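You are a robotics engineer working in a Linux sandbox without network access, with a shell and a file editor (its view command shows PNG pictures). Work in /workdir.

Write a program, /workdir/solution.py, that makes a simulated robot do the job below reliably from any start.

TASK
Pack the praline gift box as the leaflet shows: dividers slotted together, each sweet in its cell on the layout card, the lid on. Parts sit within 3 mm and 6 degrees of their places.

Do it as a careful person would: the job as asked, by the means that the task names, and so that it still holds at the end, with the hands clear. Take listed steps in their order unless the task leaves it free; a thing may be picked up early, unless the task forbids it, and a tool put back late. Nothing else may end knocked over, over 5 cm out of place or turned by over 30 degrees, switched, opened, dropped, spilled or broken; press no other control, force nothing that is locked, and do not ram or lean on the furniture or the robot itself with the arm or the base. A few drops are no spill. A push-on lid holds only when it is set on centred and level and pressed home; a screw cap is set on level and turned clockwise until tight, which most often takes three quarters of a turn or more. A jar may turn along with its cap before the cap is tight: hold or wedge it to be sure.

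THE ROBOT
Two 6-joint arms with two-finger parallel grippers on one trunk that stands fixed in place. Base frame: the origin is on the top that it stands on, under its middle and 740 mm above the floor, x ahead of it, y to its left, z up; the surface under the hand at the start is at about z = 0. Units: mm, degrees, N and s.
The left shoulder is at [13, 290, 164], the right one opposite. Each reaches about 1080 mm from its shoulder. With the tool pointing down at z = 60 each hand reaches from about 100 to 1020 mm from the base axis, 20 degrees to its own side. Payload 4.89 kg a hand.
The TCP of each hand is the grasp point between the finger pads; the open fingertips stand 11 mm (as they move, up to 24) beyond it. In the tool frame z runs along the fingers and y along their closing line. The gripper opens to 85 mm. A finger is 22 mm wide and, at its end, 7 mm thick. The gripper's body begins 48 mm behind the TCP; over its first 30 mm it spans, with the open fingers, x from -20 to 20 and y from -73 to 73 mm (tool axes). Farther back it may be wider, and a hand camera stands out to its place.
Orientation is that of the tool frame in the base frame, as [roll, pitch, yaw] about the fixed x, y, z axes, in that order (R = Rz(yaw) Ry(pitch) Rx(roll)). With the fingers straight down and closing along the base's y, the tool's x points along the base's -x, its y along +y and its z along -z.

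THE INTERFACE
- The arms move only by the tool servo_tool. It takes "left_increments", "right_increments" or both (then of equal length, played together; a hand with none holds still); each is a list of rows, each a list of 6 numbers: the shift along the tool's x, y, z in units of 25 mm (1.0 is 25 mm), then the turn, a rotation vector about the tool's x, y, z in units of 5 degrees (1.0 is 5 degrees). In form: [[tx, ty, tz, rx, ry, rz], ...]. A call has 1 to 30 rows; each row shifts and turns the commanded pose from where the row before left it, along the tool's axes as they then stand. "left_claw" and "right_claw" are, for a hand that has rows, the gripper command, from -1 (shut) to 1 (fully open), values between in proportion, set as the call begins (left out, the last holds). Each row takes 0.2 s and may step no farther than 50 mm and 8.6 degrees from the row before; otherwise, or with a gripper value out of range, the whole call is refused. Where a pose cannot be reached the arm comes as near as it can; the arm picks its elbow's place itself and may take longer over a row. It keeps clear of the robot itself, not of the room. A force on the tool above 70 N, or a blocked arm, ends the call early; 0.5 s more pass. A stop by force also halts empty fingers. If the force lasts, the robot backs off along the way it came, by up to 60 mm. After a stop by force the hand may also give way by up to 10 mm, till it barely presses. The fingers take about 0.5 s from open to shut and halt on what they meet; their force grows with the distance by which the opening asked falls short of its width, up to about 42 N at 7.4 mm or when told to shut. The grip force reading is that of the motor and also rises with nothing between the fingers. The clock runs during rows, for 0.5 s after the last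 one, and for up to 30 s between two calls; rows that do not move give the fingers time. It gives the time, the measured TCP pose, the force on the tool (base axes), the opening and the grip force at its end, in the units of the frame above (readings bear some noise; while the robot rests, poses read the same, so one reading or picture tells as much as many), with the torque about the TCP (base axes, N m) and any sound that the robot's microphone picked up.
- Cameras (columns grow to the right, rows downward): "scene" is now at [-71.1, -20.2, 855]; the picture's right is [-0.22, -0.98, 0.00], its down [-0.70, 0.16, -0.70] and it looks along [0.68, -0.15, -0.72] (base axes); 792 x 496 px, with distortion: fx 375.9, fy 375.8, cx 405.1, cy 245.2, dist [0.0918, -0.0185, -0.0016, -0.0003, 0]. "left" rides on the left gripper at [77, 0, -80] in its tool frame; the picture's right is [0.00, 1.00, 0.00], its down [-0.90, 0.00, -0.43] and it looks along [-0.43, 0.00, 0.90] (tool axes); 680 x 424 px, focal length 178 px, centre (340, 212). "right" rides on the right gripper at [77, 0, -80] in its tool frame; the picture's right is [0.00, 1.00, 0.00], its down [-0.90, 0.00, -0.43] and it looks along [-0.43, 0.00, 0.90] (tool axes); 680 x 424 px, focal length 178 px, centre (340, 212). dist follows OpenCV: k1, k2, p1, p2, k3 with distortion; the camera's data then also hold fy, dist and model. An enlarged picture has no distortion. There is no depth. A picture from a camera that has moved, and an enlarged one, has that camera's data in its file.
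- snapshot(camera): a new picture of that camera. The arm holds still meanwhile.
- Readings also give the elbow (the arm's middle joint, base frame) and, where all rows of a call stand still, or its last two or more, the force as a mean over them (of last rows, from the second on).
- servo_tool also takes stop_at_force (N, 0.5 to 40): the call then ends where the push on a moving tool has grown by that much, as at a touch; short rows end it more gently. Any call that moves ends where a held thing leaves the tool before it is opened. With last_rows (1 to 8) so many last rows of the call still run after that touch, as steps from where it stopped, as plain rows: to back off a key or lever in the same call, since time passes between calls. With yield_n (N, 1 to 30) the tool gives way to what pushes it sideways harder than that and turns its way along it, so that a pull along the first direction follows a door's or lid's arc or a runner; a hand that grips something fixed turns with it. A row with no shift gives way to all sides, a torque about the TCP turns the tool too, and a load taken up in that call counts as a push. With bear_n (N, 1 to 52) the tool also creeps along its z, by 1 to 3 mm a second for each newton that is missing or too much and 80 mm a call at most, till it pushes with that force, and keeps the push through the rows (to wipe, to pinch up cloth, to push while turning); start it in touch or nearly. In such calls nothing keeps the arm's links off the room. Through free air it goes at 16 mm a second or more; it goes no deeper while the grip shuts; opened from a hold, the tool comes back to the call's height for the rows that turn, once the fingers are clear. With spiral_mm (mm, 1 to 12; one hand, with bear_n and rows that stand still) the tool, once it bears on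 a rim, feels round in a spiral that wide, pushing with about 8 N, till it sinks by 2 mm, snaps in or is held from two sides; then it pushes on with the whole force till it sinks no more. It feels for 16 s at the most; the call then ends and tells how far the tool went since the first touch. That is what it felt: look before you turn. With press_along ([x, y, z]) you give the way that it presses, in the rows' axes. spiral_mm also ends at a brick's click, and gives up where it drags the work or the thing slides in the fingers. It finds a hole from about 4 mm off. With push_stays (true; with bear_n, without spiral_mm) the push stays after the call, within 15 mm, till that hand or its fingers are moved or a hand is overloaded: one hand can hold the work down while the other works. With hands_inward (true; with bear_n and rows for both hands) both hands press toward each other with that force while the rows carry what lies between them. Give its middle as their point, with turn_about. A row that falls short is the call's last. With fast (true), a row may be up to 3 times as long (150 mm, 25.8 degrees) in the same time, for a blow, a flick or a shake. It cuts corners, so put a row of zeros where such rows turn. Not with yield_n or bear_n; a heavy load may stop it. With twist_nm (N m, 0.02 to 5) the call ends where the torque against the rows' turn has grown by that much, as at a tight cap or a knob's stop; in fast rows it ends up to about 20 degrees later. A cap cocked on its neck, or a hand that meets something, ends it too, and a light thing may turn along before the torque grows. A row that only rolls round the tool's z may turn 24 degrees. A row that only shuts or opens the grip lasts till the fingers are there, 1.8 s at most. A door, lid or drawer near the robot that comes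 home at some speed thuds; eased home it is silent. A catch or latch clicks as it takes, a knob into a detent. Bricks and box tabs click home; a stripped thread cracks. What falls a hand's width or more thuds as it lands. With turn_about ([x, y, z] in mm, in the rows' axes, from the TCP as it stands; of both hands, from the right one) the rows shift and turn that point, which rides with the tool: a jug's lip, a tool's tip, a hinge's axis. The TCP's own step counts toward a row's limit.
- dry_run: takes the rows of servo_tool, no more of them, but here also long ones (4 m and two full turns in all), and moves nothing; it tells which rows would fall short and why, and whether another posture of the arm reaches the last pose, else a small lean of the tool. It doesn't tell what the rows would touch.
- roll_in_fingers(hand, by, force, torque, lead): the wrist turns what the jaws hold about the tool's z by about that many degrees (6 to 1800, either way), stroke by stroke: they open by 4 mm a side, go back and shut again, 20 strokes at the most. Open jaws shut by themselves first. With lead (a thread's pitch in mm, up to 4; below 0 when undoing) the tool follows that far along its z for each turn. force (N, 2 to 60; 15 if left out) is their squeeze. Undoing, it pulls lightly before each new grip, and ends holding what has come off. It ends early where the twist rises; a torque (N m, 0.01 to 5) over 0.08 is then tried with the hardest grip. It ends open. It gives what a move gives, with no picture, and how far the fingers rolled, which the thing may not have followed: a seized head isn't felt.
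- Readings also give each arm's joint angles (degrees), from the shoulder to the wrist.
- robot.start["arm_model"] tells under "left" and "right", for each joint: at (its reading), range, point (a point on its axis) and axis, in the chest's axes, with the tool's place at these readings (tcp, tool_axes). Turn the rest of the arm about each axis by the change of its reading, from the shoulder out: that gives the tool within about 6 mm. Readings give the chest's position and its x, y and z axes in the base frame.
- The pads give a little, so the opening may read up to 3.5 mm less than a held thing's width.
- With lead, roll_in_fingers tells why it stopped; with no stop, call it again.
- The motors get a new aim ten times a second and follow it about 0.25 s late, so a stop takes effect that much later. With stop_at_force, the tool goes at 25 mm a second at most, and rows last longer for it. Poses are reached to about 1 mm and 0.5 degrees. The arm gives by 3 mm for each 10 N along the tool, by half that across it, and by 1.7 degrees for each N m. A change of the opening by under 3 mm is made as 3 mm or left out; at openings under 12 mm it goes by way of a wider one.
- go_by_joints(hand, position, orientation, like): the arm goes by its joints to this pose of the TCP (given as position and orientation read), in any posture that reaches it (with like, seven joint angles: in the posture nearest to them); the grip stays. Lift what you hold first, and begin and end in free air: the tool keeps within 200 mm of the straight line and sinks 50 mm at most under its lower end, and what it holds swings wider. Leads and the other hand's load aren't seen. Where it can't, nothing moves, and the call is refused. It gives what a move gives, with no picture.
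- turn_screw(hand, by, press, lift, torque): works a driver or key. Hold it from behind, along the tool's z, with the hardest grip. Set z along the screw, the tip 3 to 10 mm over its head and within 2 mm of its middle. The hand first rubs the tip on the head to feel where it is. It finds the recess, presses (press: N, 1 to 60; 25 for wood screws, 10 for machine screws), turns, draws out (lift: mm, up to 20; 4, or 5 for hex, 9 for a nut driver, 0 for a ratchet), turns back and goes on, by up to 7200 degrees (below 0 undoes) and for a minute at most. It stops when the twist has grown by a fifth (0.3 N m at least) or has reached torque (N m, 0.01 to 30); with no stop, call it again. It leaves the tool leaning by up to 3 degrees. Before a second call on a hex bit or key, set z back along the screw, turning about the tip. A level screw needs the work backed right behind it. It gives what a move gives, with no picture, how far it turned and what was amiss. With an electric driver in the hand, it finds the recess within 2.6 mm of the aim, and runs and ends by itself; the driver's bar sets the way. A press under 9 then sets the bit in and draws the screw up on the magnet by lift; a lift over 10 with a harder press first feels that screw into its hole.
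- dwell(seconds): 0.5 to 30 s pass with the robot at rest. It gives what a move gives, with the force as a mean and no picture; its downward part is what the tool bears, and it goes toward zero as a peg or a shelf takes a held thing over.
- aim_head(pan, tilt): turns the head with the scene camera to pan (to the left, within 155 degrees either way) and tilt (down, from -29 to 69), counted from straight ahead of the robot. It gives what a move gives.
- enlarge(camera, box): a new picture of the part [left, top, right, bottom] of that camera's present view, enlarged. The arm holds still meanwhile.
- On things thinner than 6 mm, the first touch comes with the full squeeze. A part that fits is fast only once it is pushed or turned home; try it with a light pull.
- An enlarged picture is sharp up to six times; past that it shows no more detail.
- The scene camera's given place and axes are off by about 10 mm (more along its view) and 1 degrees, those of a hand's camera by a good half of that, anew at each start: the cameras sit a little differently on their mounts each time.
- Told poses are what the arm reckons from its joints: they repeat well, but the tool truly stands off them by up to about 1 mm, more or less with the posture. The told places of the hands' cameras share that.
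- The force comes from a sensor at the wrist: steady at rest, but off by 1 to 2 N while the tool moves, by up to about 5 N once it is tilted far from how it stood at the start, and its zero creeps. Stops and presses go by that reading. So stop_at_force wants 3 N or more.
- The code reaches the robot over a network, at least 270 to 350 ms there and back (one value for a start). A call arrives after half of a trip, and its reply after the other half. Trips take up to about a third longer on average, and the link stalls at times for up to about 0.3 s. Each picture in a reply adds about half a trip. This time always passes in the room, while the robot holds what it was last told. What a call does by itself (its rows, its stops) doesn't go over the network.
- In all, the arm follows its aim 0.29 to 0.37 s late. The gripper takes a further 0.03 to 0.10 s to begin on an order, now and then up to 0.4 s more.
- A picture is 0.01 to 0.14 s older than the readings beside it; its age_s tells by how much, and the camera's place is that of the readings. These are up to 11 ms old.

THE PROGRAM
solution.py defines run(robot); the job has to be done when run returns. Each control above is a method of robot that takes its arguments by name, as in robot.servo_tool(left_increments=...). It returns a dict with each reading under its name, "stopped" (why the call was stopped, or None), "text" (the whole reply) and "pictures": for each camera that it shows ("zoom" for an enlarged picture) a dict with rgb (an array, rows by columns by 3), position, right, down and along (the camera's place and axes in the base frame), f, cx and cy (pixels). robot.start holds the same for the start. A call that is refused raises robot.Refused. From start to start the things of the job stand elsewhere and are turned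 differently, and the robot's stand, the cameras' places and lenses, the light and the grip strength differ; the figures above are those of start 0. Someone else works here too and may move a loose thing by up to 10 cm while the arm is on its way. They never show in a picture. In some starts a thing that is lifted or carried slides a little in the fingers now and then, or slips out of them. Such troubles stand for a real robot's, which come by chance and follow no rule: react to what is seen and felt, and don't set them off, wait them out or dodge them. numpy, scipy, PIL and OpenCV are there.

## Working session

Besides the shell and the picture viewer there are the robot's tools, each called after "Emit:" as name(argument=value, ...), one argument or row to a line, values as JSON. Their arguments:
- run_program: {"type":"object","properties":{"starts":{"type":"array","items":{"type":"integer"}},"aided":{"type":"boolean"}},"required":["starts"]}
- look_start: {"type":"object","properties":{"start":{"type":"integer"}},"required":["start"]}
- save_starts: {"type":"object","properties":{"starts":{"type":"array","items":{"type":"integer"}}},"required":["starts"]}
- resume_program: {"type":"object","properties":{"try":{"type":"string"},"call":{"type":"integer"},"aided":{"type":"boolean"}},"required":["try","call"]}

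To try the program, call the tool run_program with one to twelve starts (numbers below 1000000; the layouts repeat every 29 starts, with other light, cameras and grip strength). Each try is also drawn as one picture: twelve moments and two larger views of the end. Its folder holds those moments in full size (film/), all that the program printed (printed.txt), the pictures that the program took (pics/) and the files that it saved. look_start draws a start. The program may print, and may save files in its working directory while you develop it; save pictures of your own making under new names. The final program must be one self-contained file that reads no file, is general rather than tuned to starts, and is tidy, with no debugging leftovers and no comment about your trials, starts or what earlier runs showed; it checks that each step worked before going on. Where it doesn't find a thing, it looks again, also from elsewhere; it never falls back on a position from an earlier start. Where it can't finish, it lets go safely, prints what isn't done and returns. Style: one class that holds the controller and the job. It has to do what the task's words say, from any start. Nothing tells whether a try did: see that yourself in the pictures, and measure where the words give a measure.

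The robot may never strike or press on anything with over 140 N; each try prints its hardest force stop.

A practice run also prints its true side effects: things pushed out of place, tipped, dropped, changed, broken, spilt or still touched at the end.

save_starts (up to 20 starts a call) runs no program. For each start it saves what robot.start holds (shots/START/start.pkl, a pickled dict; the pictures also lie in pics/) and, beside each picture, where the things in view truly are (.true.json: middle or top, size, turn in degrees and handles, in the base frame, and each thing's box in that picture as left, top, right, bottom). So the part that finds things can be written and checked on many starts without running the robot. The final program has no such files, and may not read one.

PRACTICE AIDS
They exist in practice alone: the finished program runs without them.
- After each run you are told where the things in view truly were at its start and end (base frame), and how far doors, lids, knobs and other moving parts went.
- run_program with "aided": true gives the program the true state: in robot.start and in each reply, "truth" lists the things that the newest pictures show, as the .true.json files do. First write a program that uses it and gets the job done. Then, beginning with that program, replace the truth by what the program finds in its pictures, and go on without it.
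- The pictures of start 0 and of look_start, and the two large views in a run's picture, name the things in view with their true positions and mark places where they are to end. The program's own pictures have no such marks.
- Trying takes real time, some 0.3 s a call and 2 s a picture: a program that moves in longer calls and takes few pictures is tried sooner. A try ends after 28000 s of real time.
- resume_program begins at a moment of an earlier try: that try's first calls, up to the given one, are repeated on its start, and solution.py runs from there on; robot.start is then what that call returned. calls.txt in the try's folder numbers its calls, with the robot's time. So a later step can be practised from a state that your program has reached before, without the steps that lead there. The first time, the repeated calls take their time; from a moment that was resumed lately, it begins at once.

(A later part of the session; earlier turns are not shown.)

View /workdir/dev/a.png

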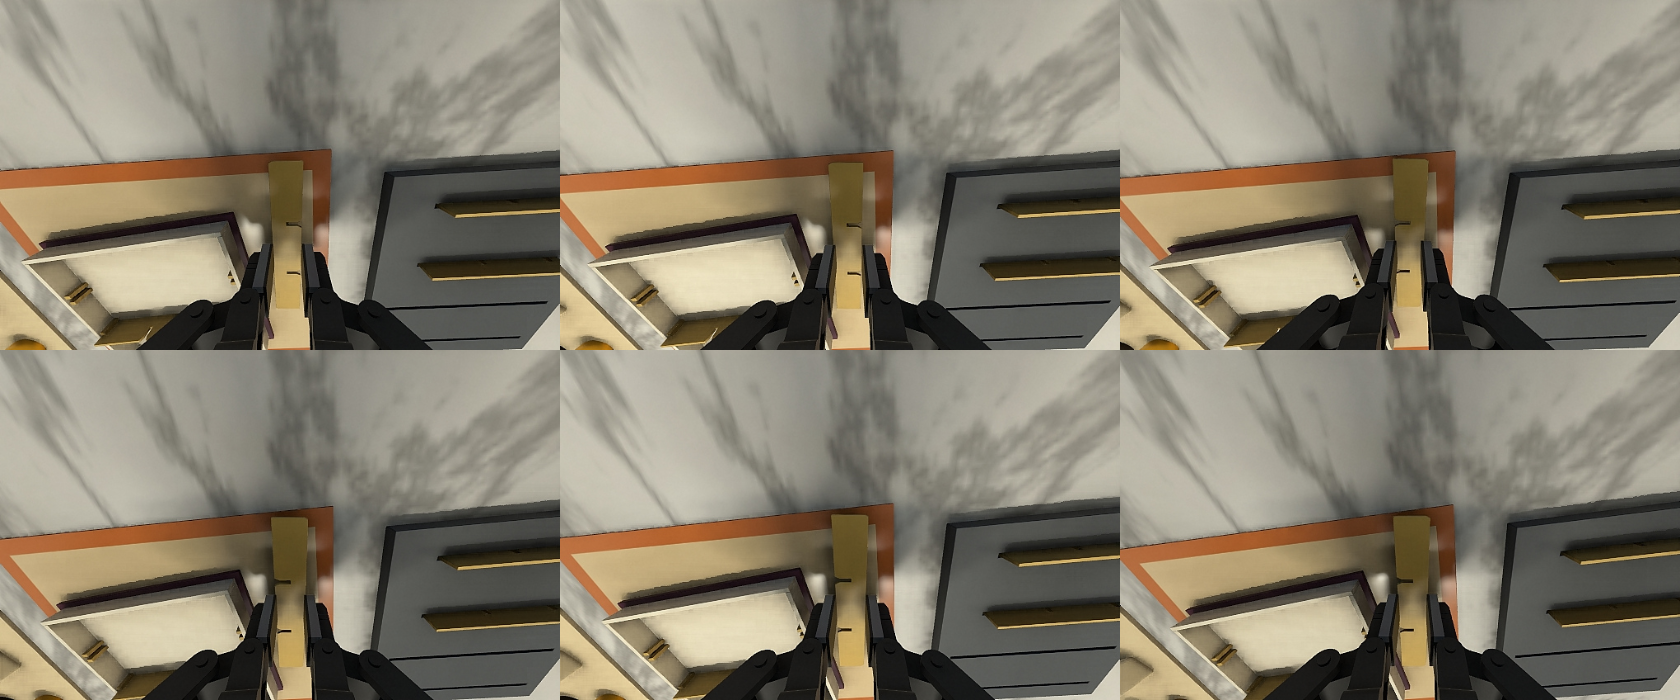

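```bash
cd /workdir; ls; cat build.sh; wc -l src/*.py
```

```text
build.sh
dev
fallback_v1.py
fallback_v2_candidate.py
pics
runs
shots
solution.py
src
start0
#!/bin/bash
cd /workdir
cat src/a_geom.py src/b_vision.py src/b_fallen.py src/c_models.py src/d_job.py > solution.py
[ "$1" = dev ] && cat src/z_dev.py >> solution.py
[ -n "$2" ] && cat $2 >> solution.py
python3 -c "import ast;ast.parse(open('solution.py').read())" && wc -l solution.py
   199 src/a_geom.py
   133 src/b_fallen.py
   389 src/b_vision.py
   221 src/c_models.py
   900 src/d_job.py
   123 src/z_dev.py
  1965 total
```

```bash
cd /workdir; cat src/d_job.py
```

```text
# ---------------------------------------------------------------- the job

ROW_UNITS = np.array([25, 25, 25, 5, 5, 5])
ROOM = 25               # what the arm should keep from everything
LEAST_ROOM = 6          # and what it must
ABOVE_ALL = 300         # a height that clears the leaflet and the card wherever they stand
LOOKOUT = 400
SWEET_SQUEEZE = 4.2     # how far under a sweet's width the fingers are asked to shut
FIRM_PUSH = 13
EDGE_GRIP = 19          # an opening that holds a divider by its edges without bending it
CELL_GAP = 25           # the widest opening with which the fingers fit into a cell
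UPRIGHT = 12            # up to this slant a thing counts as standing
TRIES = 16
UNCALIBRATED = (16, 16, 12, 3)      # how far off in x, y, z and yaw the box may seem before calibration


class Trouble(Exception):
    """A step that didn't work."""


class Packer:
    """Finds the parts, packs them in the leaflet's order and checks each step."""

    def __init__(self, robot):
        self.robot, self.state = robot, robot.start
        self.hand = self.aim = self.held = None
        self.mount = np.eye(4)      # from the camera's told pose to its true one
        self.bias = np.eye(4)       # from the tool's pose as it reads to the pose that goes with the camera's
        self.table, self.asked_gap = 0, FULL_GAP
        self.idle_arm = np.zeros((0, 3))
        self.random = np.random.default_rng(0)
        self.mat, self.board, self.rack = the_mat(), the_board(), the_rack()
        self.box, self.lid = the_box(), the_lid()
        self.leaflet, self.card, self.bar, self.pralines = the_leaflet(), the_card(), the_bar(), the_pralines()
        self.dividers = [divider(True, flat(0, y, FLOOR)) for y in GUIDES]
        self.dividers += [divider(False, flat(x, SHORT_MIDDLE, FLOOR, 90)) for x in CROSSINGS]
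        self.bar.place = flat(0, BAR_ROW, FLOOR)
        self.to_pack = [*self.dividers, *self.pralines, self.bar, self.lid]
        self.packed = []

    # ------------------------------------------------------------ what is known

    def known(self, *but):
        things = [self.mat, self.board, self.rack, self.box, self.leaflet, self.card, *self.to_pack]
        return [thing for thing in things if thing.pose is not None and thing not in but]

    def boxed(self, thing):
        return (abs(apply(inv(self.box.pose), thing.pose[:3, 3])[:2]) < 60).all()

    def contents(self, thing):
        """What lies in the thing, which is nothing unless it is the box."""
        loose = [other for other in self.known(self.held, self.lid) if other in self.to_pack]
        return [other for other in loose if thing is self.box and self.boxed(other)]

    def bodies(self, *but):
        return [(thing.looks, self.pose() @ thing.in_hand if thing is self.held else thing.pose)
                for thing in self.known(*but)]

    def points(self, things):
        return np.vstack([np.zeros((0, 3))] + [apply(thing.pose, thing.body) for thing in things])

    def obstacles(self, *but):
        """Points on the other arm, and on the things that stand high enough to meet this one."""
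        tall = [thing for thing in self.known(self.held, *but) if self.points([thing])[:, 2].max() > 45]
        return np.vstack([self.points(tall), self.idle_arm])

    def everything(self, *but):
        """Points on all that a hand may meet when it leans close over the table."""
        return np.vstack([self.points(self.known(*but)), self.idle_arm])

    def relief_without(self, thing, centre, reach):
        return relief(self.bodies(thing), centre, reach, self.table)

    def goal(self, thing):
        """The thing's place in the box, the way round that takes the least turning."""
        place = self.box.pose @ thing.place
        turned = yaw_of(thing.pose) - yaw_of(place)
        return place @ flat(0, 0, 0, turned - (wrap(turned, thing.symmetry) if thing.symmetry else 0))

    # ------------------------------------------------------------ moving

    def use(self, hand):
        self.hand = hand
        self.aim = self.pose()

    def reading(self, name):
        return self.state[f'{self.hand}_{name}']

    def pose(self):
        rotation = Rotation.from_euler('xyz', self.reading('orientation'), degrees=True)
        return frame(self.reading('position'), rotation.as_matrix()) @ self.bias

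    def follow(self, poses, gap=None, **options):
        """Leads the tool through the poses, and tells why it stopped short if it did."""
        rows = [(offset(a, b) / ROW_UNITS).tolist() for a, b in zip([self.aim, *poses], poses)]
        if gap is not None:
            self.asked_gap = gap
            options[f'{self.hand}_claw'] = float(np.clip(2 * gap / FULL_GAP - 1, -1, 1))
        for first in range(0, len(rows), 30):
            batch = rows[first:first + 30]
            self.state = self.robot.servo_tool(**{f'{self.hand}_increments': batch}, **options)
            reached = poses[first + len(batch) - 1]
            error = offset(reached, self.pose())
            if self.state['stopped'] or abs(error).max() > 6:
                self.aim = self.pose()
                return self.state['stopped'] or 'the arm fell short'
            self.aim = reached @ twist(0.4 * error)
        return None

    def move(self, poses, **options):
        stopped = self.follow(poses, **options)
        if stopped:
            raise Trouble(stopped)

    def go(self, goal, pace=40, **options):
        self.move(sweep(self.hand, self.aim, goal, pace), **options)

    def rise(self, height, pace=20):
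        self.go(raised(self.aim, height), pace)

    def lower(self, depth, pace, force=5):
        """Goes straight down by the depth, or until the tool touches; tells how far it came."""
        start = self.pose()[2, 3]
        self.follow(sweep(self.hand, self.aim, raised(self.aim, -depth), pace), stop_at_force=force)
        return start - self.pose()[2, 3]

    def grip(self, gap):
        self.follow([self.aim] * 3, gap)

    def settle(self, goal, tolerance):
        """Brings the tool to the goal more closely than one move does, by coming back to it until it is there."""
        self.go(goal, 15)
        for attempt in range(40):
            if (abs(offset(goal, self.pose())) < np.array(tolerance) * (1 + attempt / 40)).all():
                return
            aside = raised(goal, 6) @ twist(self.random.uniform(-1, 1, 6) * [4, 4, 1, 1.5, 1.5, 1.5])
            self.move([aside, aside, goal])

    def underside(self, pose):
        """The height of the lowest point of the fingers and of what they hold."""
        lowest = apply(pose @ self.held.in_hand, self.held.body)[:, 2].min() if self.held else np.inf
        return min(lowest, fingertips(pose))

    def headroom(self, poses):
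        """The height that the fingers and what they hold need, to pass over everything along the poses."""
        if self.leaflet.pose is None or self.card.pose is None:
            return ABOVE_ALL
        width = 15 + max(self.reading('finger_gap') / 2 + 20, self.held.radius + 10 if self.held else 0)
        tips = np.array(poses)[:, :2] @ [0, 0, FINGERTIP, 1]
        points = self.points(self.known(self.held))
        return points[KDTree(tips).query(points[:, :2])[0] < width, 2].max(initial=20) + 14

    def way_to(self, goal):
        """The lowest way to the goal on which the arm stays clear, and the room that it leaves."""
        obstacles, best = self.obstacles(), None
        wanted = min(ROOM, *clearance(self.hand, [self.aim, goal], obstacles)) - 3
        least = self.headroom([self.aim, *sweep(self.hand, self.aim, goal, 15)])
        for extra in (0, 40, 90, 150, 240):
            ends = [raised(pose, max(0, least + extra - self.underside(pose))) for pose in (self.aim, goal)]
            stops = [self.aim, *ends, goal]
            poses = [pose for start, end in zip(stops, stops[1:]) if abs(offset(start, end)).max() > 0.01
                     for pose in sweep(self.hand, start, end, 25 if self.held else 45)] or [goal]
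            way = Bag(poses=poses, room=clearance(self.hand, poses, obstacles).min())
            if best is None or way.room > best.room:
                best = way
            if way.room >= wanted:
                break
        return best

    def travel(self, goal, gap=None):
        way = self.way_to(goal)
        if way.room < 0:
            raise Trouble('the arm has no clear way')
        self.move(way.poses, gap=gap)

    # ------------------------------------------------------------ looking

    def picture(self, points, margin):
        """A picture from the hand camera, enlarged to the points and a margin round them."""
        whole = view_of(self.robot.start['pictures'][self.hand])
        corners = points + margin * np.array(list(product((-1, 1), (-1, 1), (0,))))[:, None]
        pixels = project(whole, corners, self.pose() @ CAMERA @ self.mount)
        low, high = pixels.min((0, 1)).clip(0, whole.size), pixels.max((0, 1)).clip(0, whole.size)
        half = np.maximum(high - low, whole.size / 6) / 2
        middle = ((low + high) / 2).clip(half, whole.size - half)
        box = np.r_[middle - half, middle + half].astype(int).tolist()
        return self.robot.enlarge(camera=self.hand, box=box)['pictures']['zoom']

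    def look(self, points, margin=10):
        """A view of the points; from here on the tool's pose is counted from where the camera was."""
        view = view_of(self.picture(points, margin), self.mount)
        change = inv(self.pose()) @ view.told @ inv(CAMERA)
        self.bias, self.aim = self.bias @ change, self.aim @ change
        view.fingers = [(gripper(self.reading('finger_gap')), self.pose())]
        return view

    def stand_over(self, point, distance, yaw=None, tilt=0, gap=None):
        """Brings the camera to this distance from the point, as near to the given yaw and tilt as is clear."""
        yaw = yaw_of(self.aim) if yaw is None else yaw
        eye = (CAMERA @ self.mount)[:3, 3]
        options = np.array(list(product(range(-180, 180, 15), range(-50, 51, 10), (1, 0.85))))
        poses = np.array([flat(*point, yaw + spin) @ POINT_DOWN @ frame(rotation=turn([0, lean, 0]))
                          @ frame(-eye - share * distance * UP) for spin, lean, share in options])
        room = clearance(self.hand, poses, self.obstacles())
        costs = abs(options - [0, tilt, 1]) @ [0.2, 1.5, 100] + 5 * (ROOM - room).clip(0)
        for k in np.argsort(costs)[:200]:
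            if room[k] > LEAST_ROOM and self.underside(poses[k]) >= self.headroom([poses[k]]):
                way = self.way_to(poses[k])
                if way.room > 0:
                    return self.move(way.poses, gap=gap)
        raise Trouble('there is no clear place to look from')

    # ------------------------------------------------------------ finding and measuring

    def candidates(self, view, thing, centre, reach, count):
        centre = np.r_[centre[:2], self.table + thing.foot]
        if thing is self.box:
            return search_rim(view, thing, centre, reach, self.bodies(thing, *self.contents(thing)))
        rivals = self.known(thing, self.mat, self.board, self.rack, self.box) if thing in self.to_pack else ()
        return search(view, thing, centre, reach, self.points(rivals), self.bodies(thing), count)

    def recognise(self, view, thing, centre):
        """Notes the thing's pose if the view shows it close to the centre; the box keeps its way round."""
        found = self.candidates(view, thing, centre, 4 * thing.step, 3)[0]
        if found.sure:
            turned = yaw_of(thing.pose) - yaw_of(found.pose) if thing is self.box and thing.pose is not None else 0
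            self.shift(thing, found.pose @ flat(0, 0, 0, 180 * round(turned / 180)))
            thing.seen_in = view
        return found.sure

    def spot(self, view, thing, centre, reach):
        """Searches the view for the thing, and checks the likeliest places in enlarged pictures."""
        return any(self.recognise(self.look(apply(found.pose, thing.body), 20), thing, found.pose[:3, 3])
                   for found in self.candidates(view, thing, centre, reach, 8)[:3] if found.likeness > thing.sure - 0.2)

    def find(self, things, centre, reach, distance):
        """Searches for the things round the centre, from one standpoint after another."""
        missing = list(things)
        facing = yaw_of(self.box.pose if self.box.pose is not None else self.mat.pose) - 90
        for x, y, spin in ((0, 0, 0), (0, 0, 180), (0, 1, 0), (0, -1, 0), (0, 1, 180), (0, -1, 180),
                           (1, 0, 90), (-1, 0, -90), (0, 2.5, 30), (0, -2.5, -30)):
            point = apply(flat(*centre[:2], 0, facing), np.array([x, y, 0]) * min(reach, 200))
            try:
                self.stand_over(point, distance, facing + spin, gap=None if self.held else FULL_GAP)
            except Trouble:
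                continue
            view = self.look(point[None], reach + 30)
            missing = [thing for thing in missing if not self.spot(view, thing, point, reach)]
            if not missing:
                return
        raise Trouble('could not find the ' + ', the '.join(thing.name for thing in missing))

    def measure(self, thing, views, reach=12):
        """Fits the thing's pose, within reach of where it was, to the views, and tells whether they bear it out.

        One view tells its place; two tell its height as well, and the slant of all but a sweet.
        """
        moves, spans = [X, Y] + [YAW] * (thing.period > 1), reach and spans_of(thing, reach)
        if len(views) > 1:
            moves += [Z] if thing.soft else [PITCH, Z, ROLL]
        method = triangulate if len(views) > 1 else fit
        yaws = (0, 90) if thing is self.lid and len(views) > 1 else (0,)
        result = max((method(views, thing.parts, thing.pose @ flat(0, 0, 0, yaw), np.array(moves), spans,
                             self.bodies(thing), thing.ground) for yaw in yaws), key=lambda result: result.support)
        seen = result.support > (BORNE_OUT if reach else 0.3)
        if seen:
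            self.shift(thing, result.pose)
        return seen

    def shift(self, thing, pose):
        """Notes a thing's new pose; what is in the box goes along with it."""
        for content in self.contents(thing):
            content.pose = pose @ inv(thing.pose) @ content.pose
        thing.pose = pose

    def inspect(self, thing, spin=0):
        """Views of the thing: one from straight above, or one from either side of it."""
        views = []
        yaw = yaw_of(self.aim) + wrap(yaw_of(thing.pose) - yaw_of(self.aim), thing.period)
        for aside in thing.standpoints:
            self.stand_over(apply(flat(*thing.pose[:3, 3], yaw), (0, aside, thing.height / 2)),
                            160 + 0.7 * thing.radius, yaw + spin, gap=None if self.held else 50)
            views.append(self.look(self.points([self.box if self.boxed(thing) else thing]), 20))
        return views

    def tour(self, point, reach):
< truncated lines 289-634 >
... self.set_down(thing, self.goal(thing), drop):
                return
        raise Trouble(f'the {thing.name} did not go all the way down')

    def in_place(self, thing):
        """Whether the thing is in its place, as far as pictures resolve the turn and the height of a small sweet."""
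        error = offset(self.goal(thing), thing.pose)
        turned, high = abs(error[5]) - np.degrees(0.6 / thing.radius), abs(error[2]) - 1.5 * thing.soft
        return norm(error[:2]) < 2.5 and high < 3 and turned < 5 and slant(thing.pose) < 4

    # ------------------------------------------------------------ setting up what has fallen

    def plan_rescue(self, thing):
        """The grip on a thing that lies anyhow from which it can be stood nearest to upright, if there is any."""
        middle, obstacles, plans = apply(thing.pose, thing.patches.middle), self.everything(thing), []
        height = self.relief_without(thing, middle, 130)
        shifts = (0, -0.3, 0.3, -0.6, 0.6, -0.85, 0.85) if thing.radius > 20 else (0,)
        for axis, width in closing_axes(thing):
            closing = thing.pose[:3, :3] @ axis
            if abs(closing[2]) > 0.7:
                continue
            tilt = turn(np.degrees(np.arcsin(closing[2])) * unit(np.cross(UP, closing)))
            squared = about(middle, tilt[None])[0] @ thing.pose        # as the pads will turn it
            spread = max(np.ptp(apply(thing.pose, thing.core) @ unit(closing * [1, 1, 0])), width)
            for shift, lean, spare in product(shifts, range(LEANS[0], LEANS[1] + 1, 5), (12, 4)):
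                tool = hold(0, 0, 0, bearing(closing) - 90, lean)
                tool[:3, 3] = middle + shift * thing.radius * squared[:3, 0] - (FINGERTIP - 3) * tool[:3, 2]
                tool = raised(tool, max(sunk(fingers(spread + spare), tool[None], height).max() + 0.7, 0))
                in_hand = inv(tool) @ squared
                sure = bite(thing, in_hand, 1.5)
                if sure.share > 0 and sure.narrowing < min(3.5, width):
                    rank = min([stance.rank for stance in stances(thing, in_hand)], default=np.inf)
                    worth = 10 * np.log(sure.share) + 0.5 * spare - 15 * abs(shift) - 0.1 * abs(lean) - 100 * rank
                    plans.append(Bag(tool=tool, in_hand=in_hand, opening=spread + spare, width=width, worth=worth))
        return self.best_plan(plans, obstacles)

    def best_plan(self, plans, obstacles):
        """The plan of most worth among those whose tool pose the arm can take."""
        plans = [plan for plan in plans if plan.worth > -np.inf]
        rooms = clearance(self.hand, [plan.tool for plan in plans], obstacles) if plans else []
        for plan, room in zip(plans, rooms):
            plan.worth += min(room, ROOM) if room > LEAST_ROOM else -np.inf
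        for plan in sorted(plans, key=lambda plan: -plan.worth)[:30]:
            if plan.worth > -np.inf and self.way_to(plan.tool).room > 0:
                return plan
        return None

    def take_by_edges(self, thing):
        """Takes a divider that lies flat by its long edges, if there is room for that."""
        height, plans = self.relief_without(thing, thing.pose[:3, 3], 130), []
        downward = frame(rotation=turn([90 * np.sign(thing.pose[2, 1]), 0, 0]))
        for shift, aside, yaw in product(np.linspace(-1, 1, 15), (0, -1.2, 1.2), (0, 180)):
            tool = (thing.pose @ frame(thing.patches.middle + (shift * thing.radius, 0, aside)) @ downward
                    @ flat(0, 0, 1 - FINGERTIP, yaw))
            if sunk(fingers(CELL_GAP), tool[None], height).max() < 1.8:
                worth = -30 * abs(shift) - 8 * abs(aside) - 0.01 * abs(offset(self.aim, tool)[5])
                plans.append(Bag(tool=tool, worth=worth))
        plan = self.best_plan(plans, self.everything(thing))
        if plan:
            self.reach_for(thing, inv(thing.pose) @ plan.tool, CELL_GAP)
            self.move([raised(self.pose(), -1)] * 3)
            self.grip(EDGE_GRIP)
            self.lift(thing, inv(plan.tool) @ thing.pose)
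            self.topple(thing)
        return plan

    def topple(self, thing):
        """Points the hand upward and opens it a little, so that the divider falls flat on the lower finger."""
        outward, plans = bearing(self.aim[:3, 3] - shoulder(self.hand)), []
        for far, z, spin, roll in product((0, 100, 200, 300), range(260, 500, 60), range(-60, 61, 20), (90, 270)):
            tool = (flat(*self.aim[:2, 3], z, outward) @ flat(far, 0, 0, spin)
                    @ frame(rotation=turn([0, 75, 0])) @ flat(0, 0, 0, roll))
            if (tool @ thing.in_hand)[2, 2] > 0:
                plans.append(Bag(tool=tool, worth=-0.05 * (far + z + abs(spin))))
        plan = self.best_plan(plans, self.obstacles())
        if not plan or not self.holding(thing):
            raise Trouble(f'could not turn the {thing.name} up')
        self.travel(plan.tool)
        self.follow([self.aim] * 5, CELL_GAP - 1)
        self.grip(0)
        fall = turn(90 * np.cross(UP, thing.in_hand[:3, 2]))
        thing.in_hand = frame((thing.in_hand[0, 3], 0, FINGERTIP - 0.5), fall @ thing.in_hand[:3, :3])

    def take_from_cell(self, thing):
        """Centres a praline in its cell by a pinch over the dividers, and then takes it as deep as the fingers fit."""
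        local = inv(self.box.pose) @ thing.pose
        middle = apply(local, thing.patches.middle)
        cell = min(CELLS, key=lambda cell: norm(middle[:2] - cell))
        if thing not in self.pralines or abs(middle[:2] - cell).max() > 10 or middle[2] > DIVIDER_TOP:
            return None
        plans = []
        for yaw in range(0, 360, 90):
            tool = hold(*cell, DIVIDER_TOP + 0.7, yaw)
            worth = abs((middle[:2] - cell) @ tool[:2, 1]) - 30 * abs(local[:3, 2] @ tool[:3, 1])
            plans.append(Bag(tool=self.box.pose @ tool, worth=worth))
        plan = self.best_plan(plans, self.obstacles())
        if plan:
            self.reach_for(thing, inv(thing.pose) @ plan.tool, 44)
            astray = (plan.tool[:3, 3] - apply(thing.pose, thing.patches.middle)) @ plan.tool[:3, 1]
            thing.pose = frame(astray * plan.tool[:3, 1]) @ thing.pose
            in_hand = inv(self.pose()) @ thing.pose
            self.squeeze(thing, pinched_width(thing, in_hand, thing.width))
            if not self.holding(thing):
                self.grip(CELL_GAP)
                self.lower(5, 1, 3)
                in_hand = inv(self.pose()) @ thing.pose
                self.squeeze(thing, min(pinched_width(thing, in_hand, thing.width), CELL_GAP))
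            self.lift(thing, in_hand)
        return plan

    def way_out(self, thing, height):
        """The shift that brings a thing onto the most even ground without its running into anything."""
        points, best = apply(thing.pose, thing.core[:300]), Bag(cost=np.inf)
        points[:, 2] = np.maximum(points[:, 2], height(points)) + 2.5
        for heading in yaw_of(self.box.pose) + np.arange(0, 360, 30):
            shifts = np.array([frame(turn([0, 0, heading]) @ [far, 0, 0]) for far in range(6, 46, 3)])
            blocked = np.maximum.accumulate((sunk(points, shifts, height) > 0).mean(1) > 0.01)
            ground = sunk(widened(points * [1, 1, 0], 14), shifts, height)
            uneven = (abs(ground - np.median(ground, axis=1)[:, None]) > 1.5).mean(1)
            lengthwise = abs(unit(shifts[0, :3, 3]) @ thing.pose[:3, 0]) * (thing.radius > 20)
            costs = uneven + blocked + 0.1 * (lengthwise + self.random.random()) + 0.001 * np.arange(len(shifts))
            if costs.min() < best.cost:
                best = Bag(cost=costs.min(), shift=shifts[costs.argmin(), :3, 3])
        return best.shift

    def rake(self, thing):
        """Draws a thing that the fingers can't get round towards the open; it follows their shut tips half way."""
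        middle, points = apply(thing.pose, thing.patches.middle), apply(thing.pose, thing.core[:300])
        height, plans = self.relief_without(thing, middle, 150), []
        shift = self.way_out(thing, height)
        for spot, yaw in product(points[:100], yaw_of(thing.pose) + np.arange(0, 360, 90)):
            under = norm(points[:, :2] - spot[:2], axis=1) < 6
            tool, strokes = hold(*spot[:2], points[under, 2].max(), yaw), np.linspace(0, min(2, 36 / norm(shift)), 7)
            clear = sunk(fingers(0), np.array([frame(k * shift) @ tool for k in strokes]), height).max(1) < 0
            stroke = strokes[np.cumprod(clear).sum() - 1] * shift
            if clear[:3].all():
                worth = norm(stroke) - norm((spot + stroke / 4 - middle)[:2]) - 0.01 * abs(offset(self.aim, tool)[5])
                plans.append(Bag(tool=tool, stroke=stroke, worth=worth))
        plan = self.best_plan(plans, self.obstacles())
        if not plan:
            raise Trouble(f'could not get at the {thing.name}')
        self.travel(raised(plan.tool, 12), 0)
        self.look(self.points([thing]))
        self.drag(plan.tool, frame(plan.stroke) @ plan.tool, 6 if thing.soft else 9)
        thing.pose = frame(plan.stroke / 2) @ thing.pose

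    def set_up(self, thing):
        """Brings a thing that lies anyhow or is hemmed in one step nearer to standing upright in the open."""
        thing.fallen = True
        if not thing.soft and abs(thing.pose[2, 1]) > 0.7:
            plan = self.take_by_edges(thing)
        elif plan := self.plan_rescue(thing):
            self.reach_for(thing, inv(thing.pose) @ plan.tool, plan.opening)
            self.squeeze(thing, pinched_width(thing, plan.in_hand, plan.width))
            self.lift(thing, plan.in_hand)
        else:
            plan = self.take_from_cell(thing)
        if plan:
            self.let_go()
        else:
            self.rake(thing)

    def free_spots(self, thing, standing, margin):
        """Poses on the mat, the board and the rack that leave this margin round the standing thing, nearest first."""
        height = self.relief_without(thing, self.box.pose[:3, 3], 400)
        foot, grid = apply(standing, thing.core[:80]) * [1, 1, 0], range(-105, 106, 15)
        spots = np.array([base.pose @ flat(x, y, base.height, yaw) for base in (self.mat, self.board, self.rack)
                          for x, y, yaw in product(grid, grid, range(0, 360, 30))])
        spots = spots[abs(sunk(foot, spots, height)).max(1) < 0.8]
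        spots = spots[sunk(widened(foot, margin), spots, height).max(1, initial=0) < 0.8]
        return spots[np.argsort(norm((spots - self.aim)[:, :2, 3], axis=1))[:1000]]

    def resting_place(self, thing):
        """The tool's pose that stands the held thing on a free spot nearby, where it can be taken again."""
        obstacles = self.everything(thing)
        for stance, margin in product(stances(thing, thing.in_hand), (26, 16, 4)):
            standing = stance.tool @ thing.in_hand
            spots = self.free_spots(thing, standing, margin)
            if thing.soft and slant(standing) > 45:
                next_grips = [hold(0, 0, 2, bearing(standing[:, 2]) + 180 * (lean > 0), lean) for lean in (-30, 60)]
            else:
                next_grips = [hold(0, 0, thing.grips[0][1], yaw) for yaw in (0, 180)]
            if len(spots):
                rooms = np.max([clearance(self.hand, spots @ grip, obstacles) for grip in next_grips], axis=0)
                plans = [Bag(tool=raised(tool, 6), worth=min(room, ROOM) - norm(offset(self.aim, tool)) / 12)
                         for tool, room in zip(spots @ stance.tool, rooms) if room > LEAST_ROOM]
                if plan := self.best_plan(plans, obstacles):
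                    return plan.tool
        return None

    def let_go(self):
        """Puts down what the hand still holds, and draws the hand up. A divider is pressed square as it lands."""
        thing = self.held
        if thing is None:
            return self.release(self.reading('finger_gap') + 10)
        tool = self.resting_place(thing) if self.holding(thing) else None
        if tool is not None:
            self.follow(self.way_to(raised(tool, 6)).poses)
        if self.holding(thing):
            self.lower(self.underside(self.aim) - self.table + 3, 1, FIRM_PUSH if thing in self.dividers else 4)
        thing.pose, thing.fallen = self.pose() @ thing.in_hand, thing is not self.lid
        if not self.holding(thing):
            thing.pose = flat(*thing.pose[:2, 3], self.table + thing.foot, yaw_of(thing.pose))
        self.release(self.reading('finger_gap') + (12 if thing.soft else 26))

    # ------------------------------------------------------------ packing

    def left_to_pack(self):
        return [thing for thing in self.to_pack if thing not in self.packed]

    def confirm(self, thing):
        """Measures the thing, and counts it as packed if it is in its place."""
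        views = self.locate(thing)
        if self.in_place(thing):
            self.packed.append(thing)
        return views

    def ready_for_lid(self):
        """Looks over all that is packed, and more closely at whatever seems out of place."""
        views = self.locate(self.box)
        for thing in list(self.packed):
            if not (self.measure(thing, views, 3) and self.in_place(thing)):
                self.packed.remove(thing)
                self.confirm(thing)
        return self.left_to_pack() == [self.lid]

    def advance(self, thing):
        """Takes the next step that brings a thing to its place."""
        views = self.confirm(thing)
        if thing in self.packed:
            return
        grip = self.best_grip(thing)
        if thing is not self.lid and not (grip.clear and slant(thing.pose) < UPRIGHT):
            self.set_up(thing)
        elif thing is self.lid and grip.room < 1.5 * LEAST_ROOM:
            self.draw_in_lid()
        elif thing is self.lid and norm(offset(self.box.pose, thing.pose)[:2]) < LID_HALF.sum():
            self.pick(thing, views)         # it sits askew, and may have shifted what is under it
            self.let_go()
        elif thing is not self.lid or self.ready_for_lid():
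            self.pick(thing, views)
            self.place(thing)

    def work_on(self, thing):
        thing.tries += 1
        if thing.tries > TRIES:
            raise Trouble(f'the {thing.name} would not go into its place')
        try:
            self.advance(thing)
        except Trouble as trouble:
            print(f'Trying again: {trouble}.')
            thing.fallen = thing is not self.lid
            self.let_go()

    def run(self):
        try:
            self.survey()
            while self.left_to_pack():
                self.work_on(self.left_to_pack()[0])
            self.rise(80)
            print('The box is packed and its lid is on.')
        except (Trouble, self.robot.Refused) as trouble:
            print(f'Gave up: {trouble}. Not packed: {", ".join(thing.name for thing in self.left_to_pack())}.')


def run(robot):
    Packer(robot).run()
```

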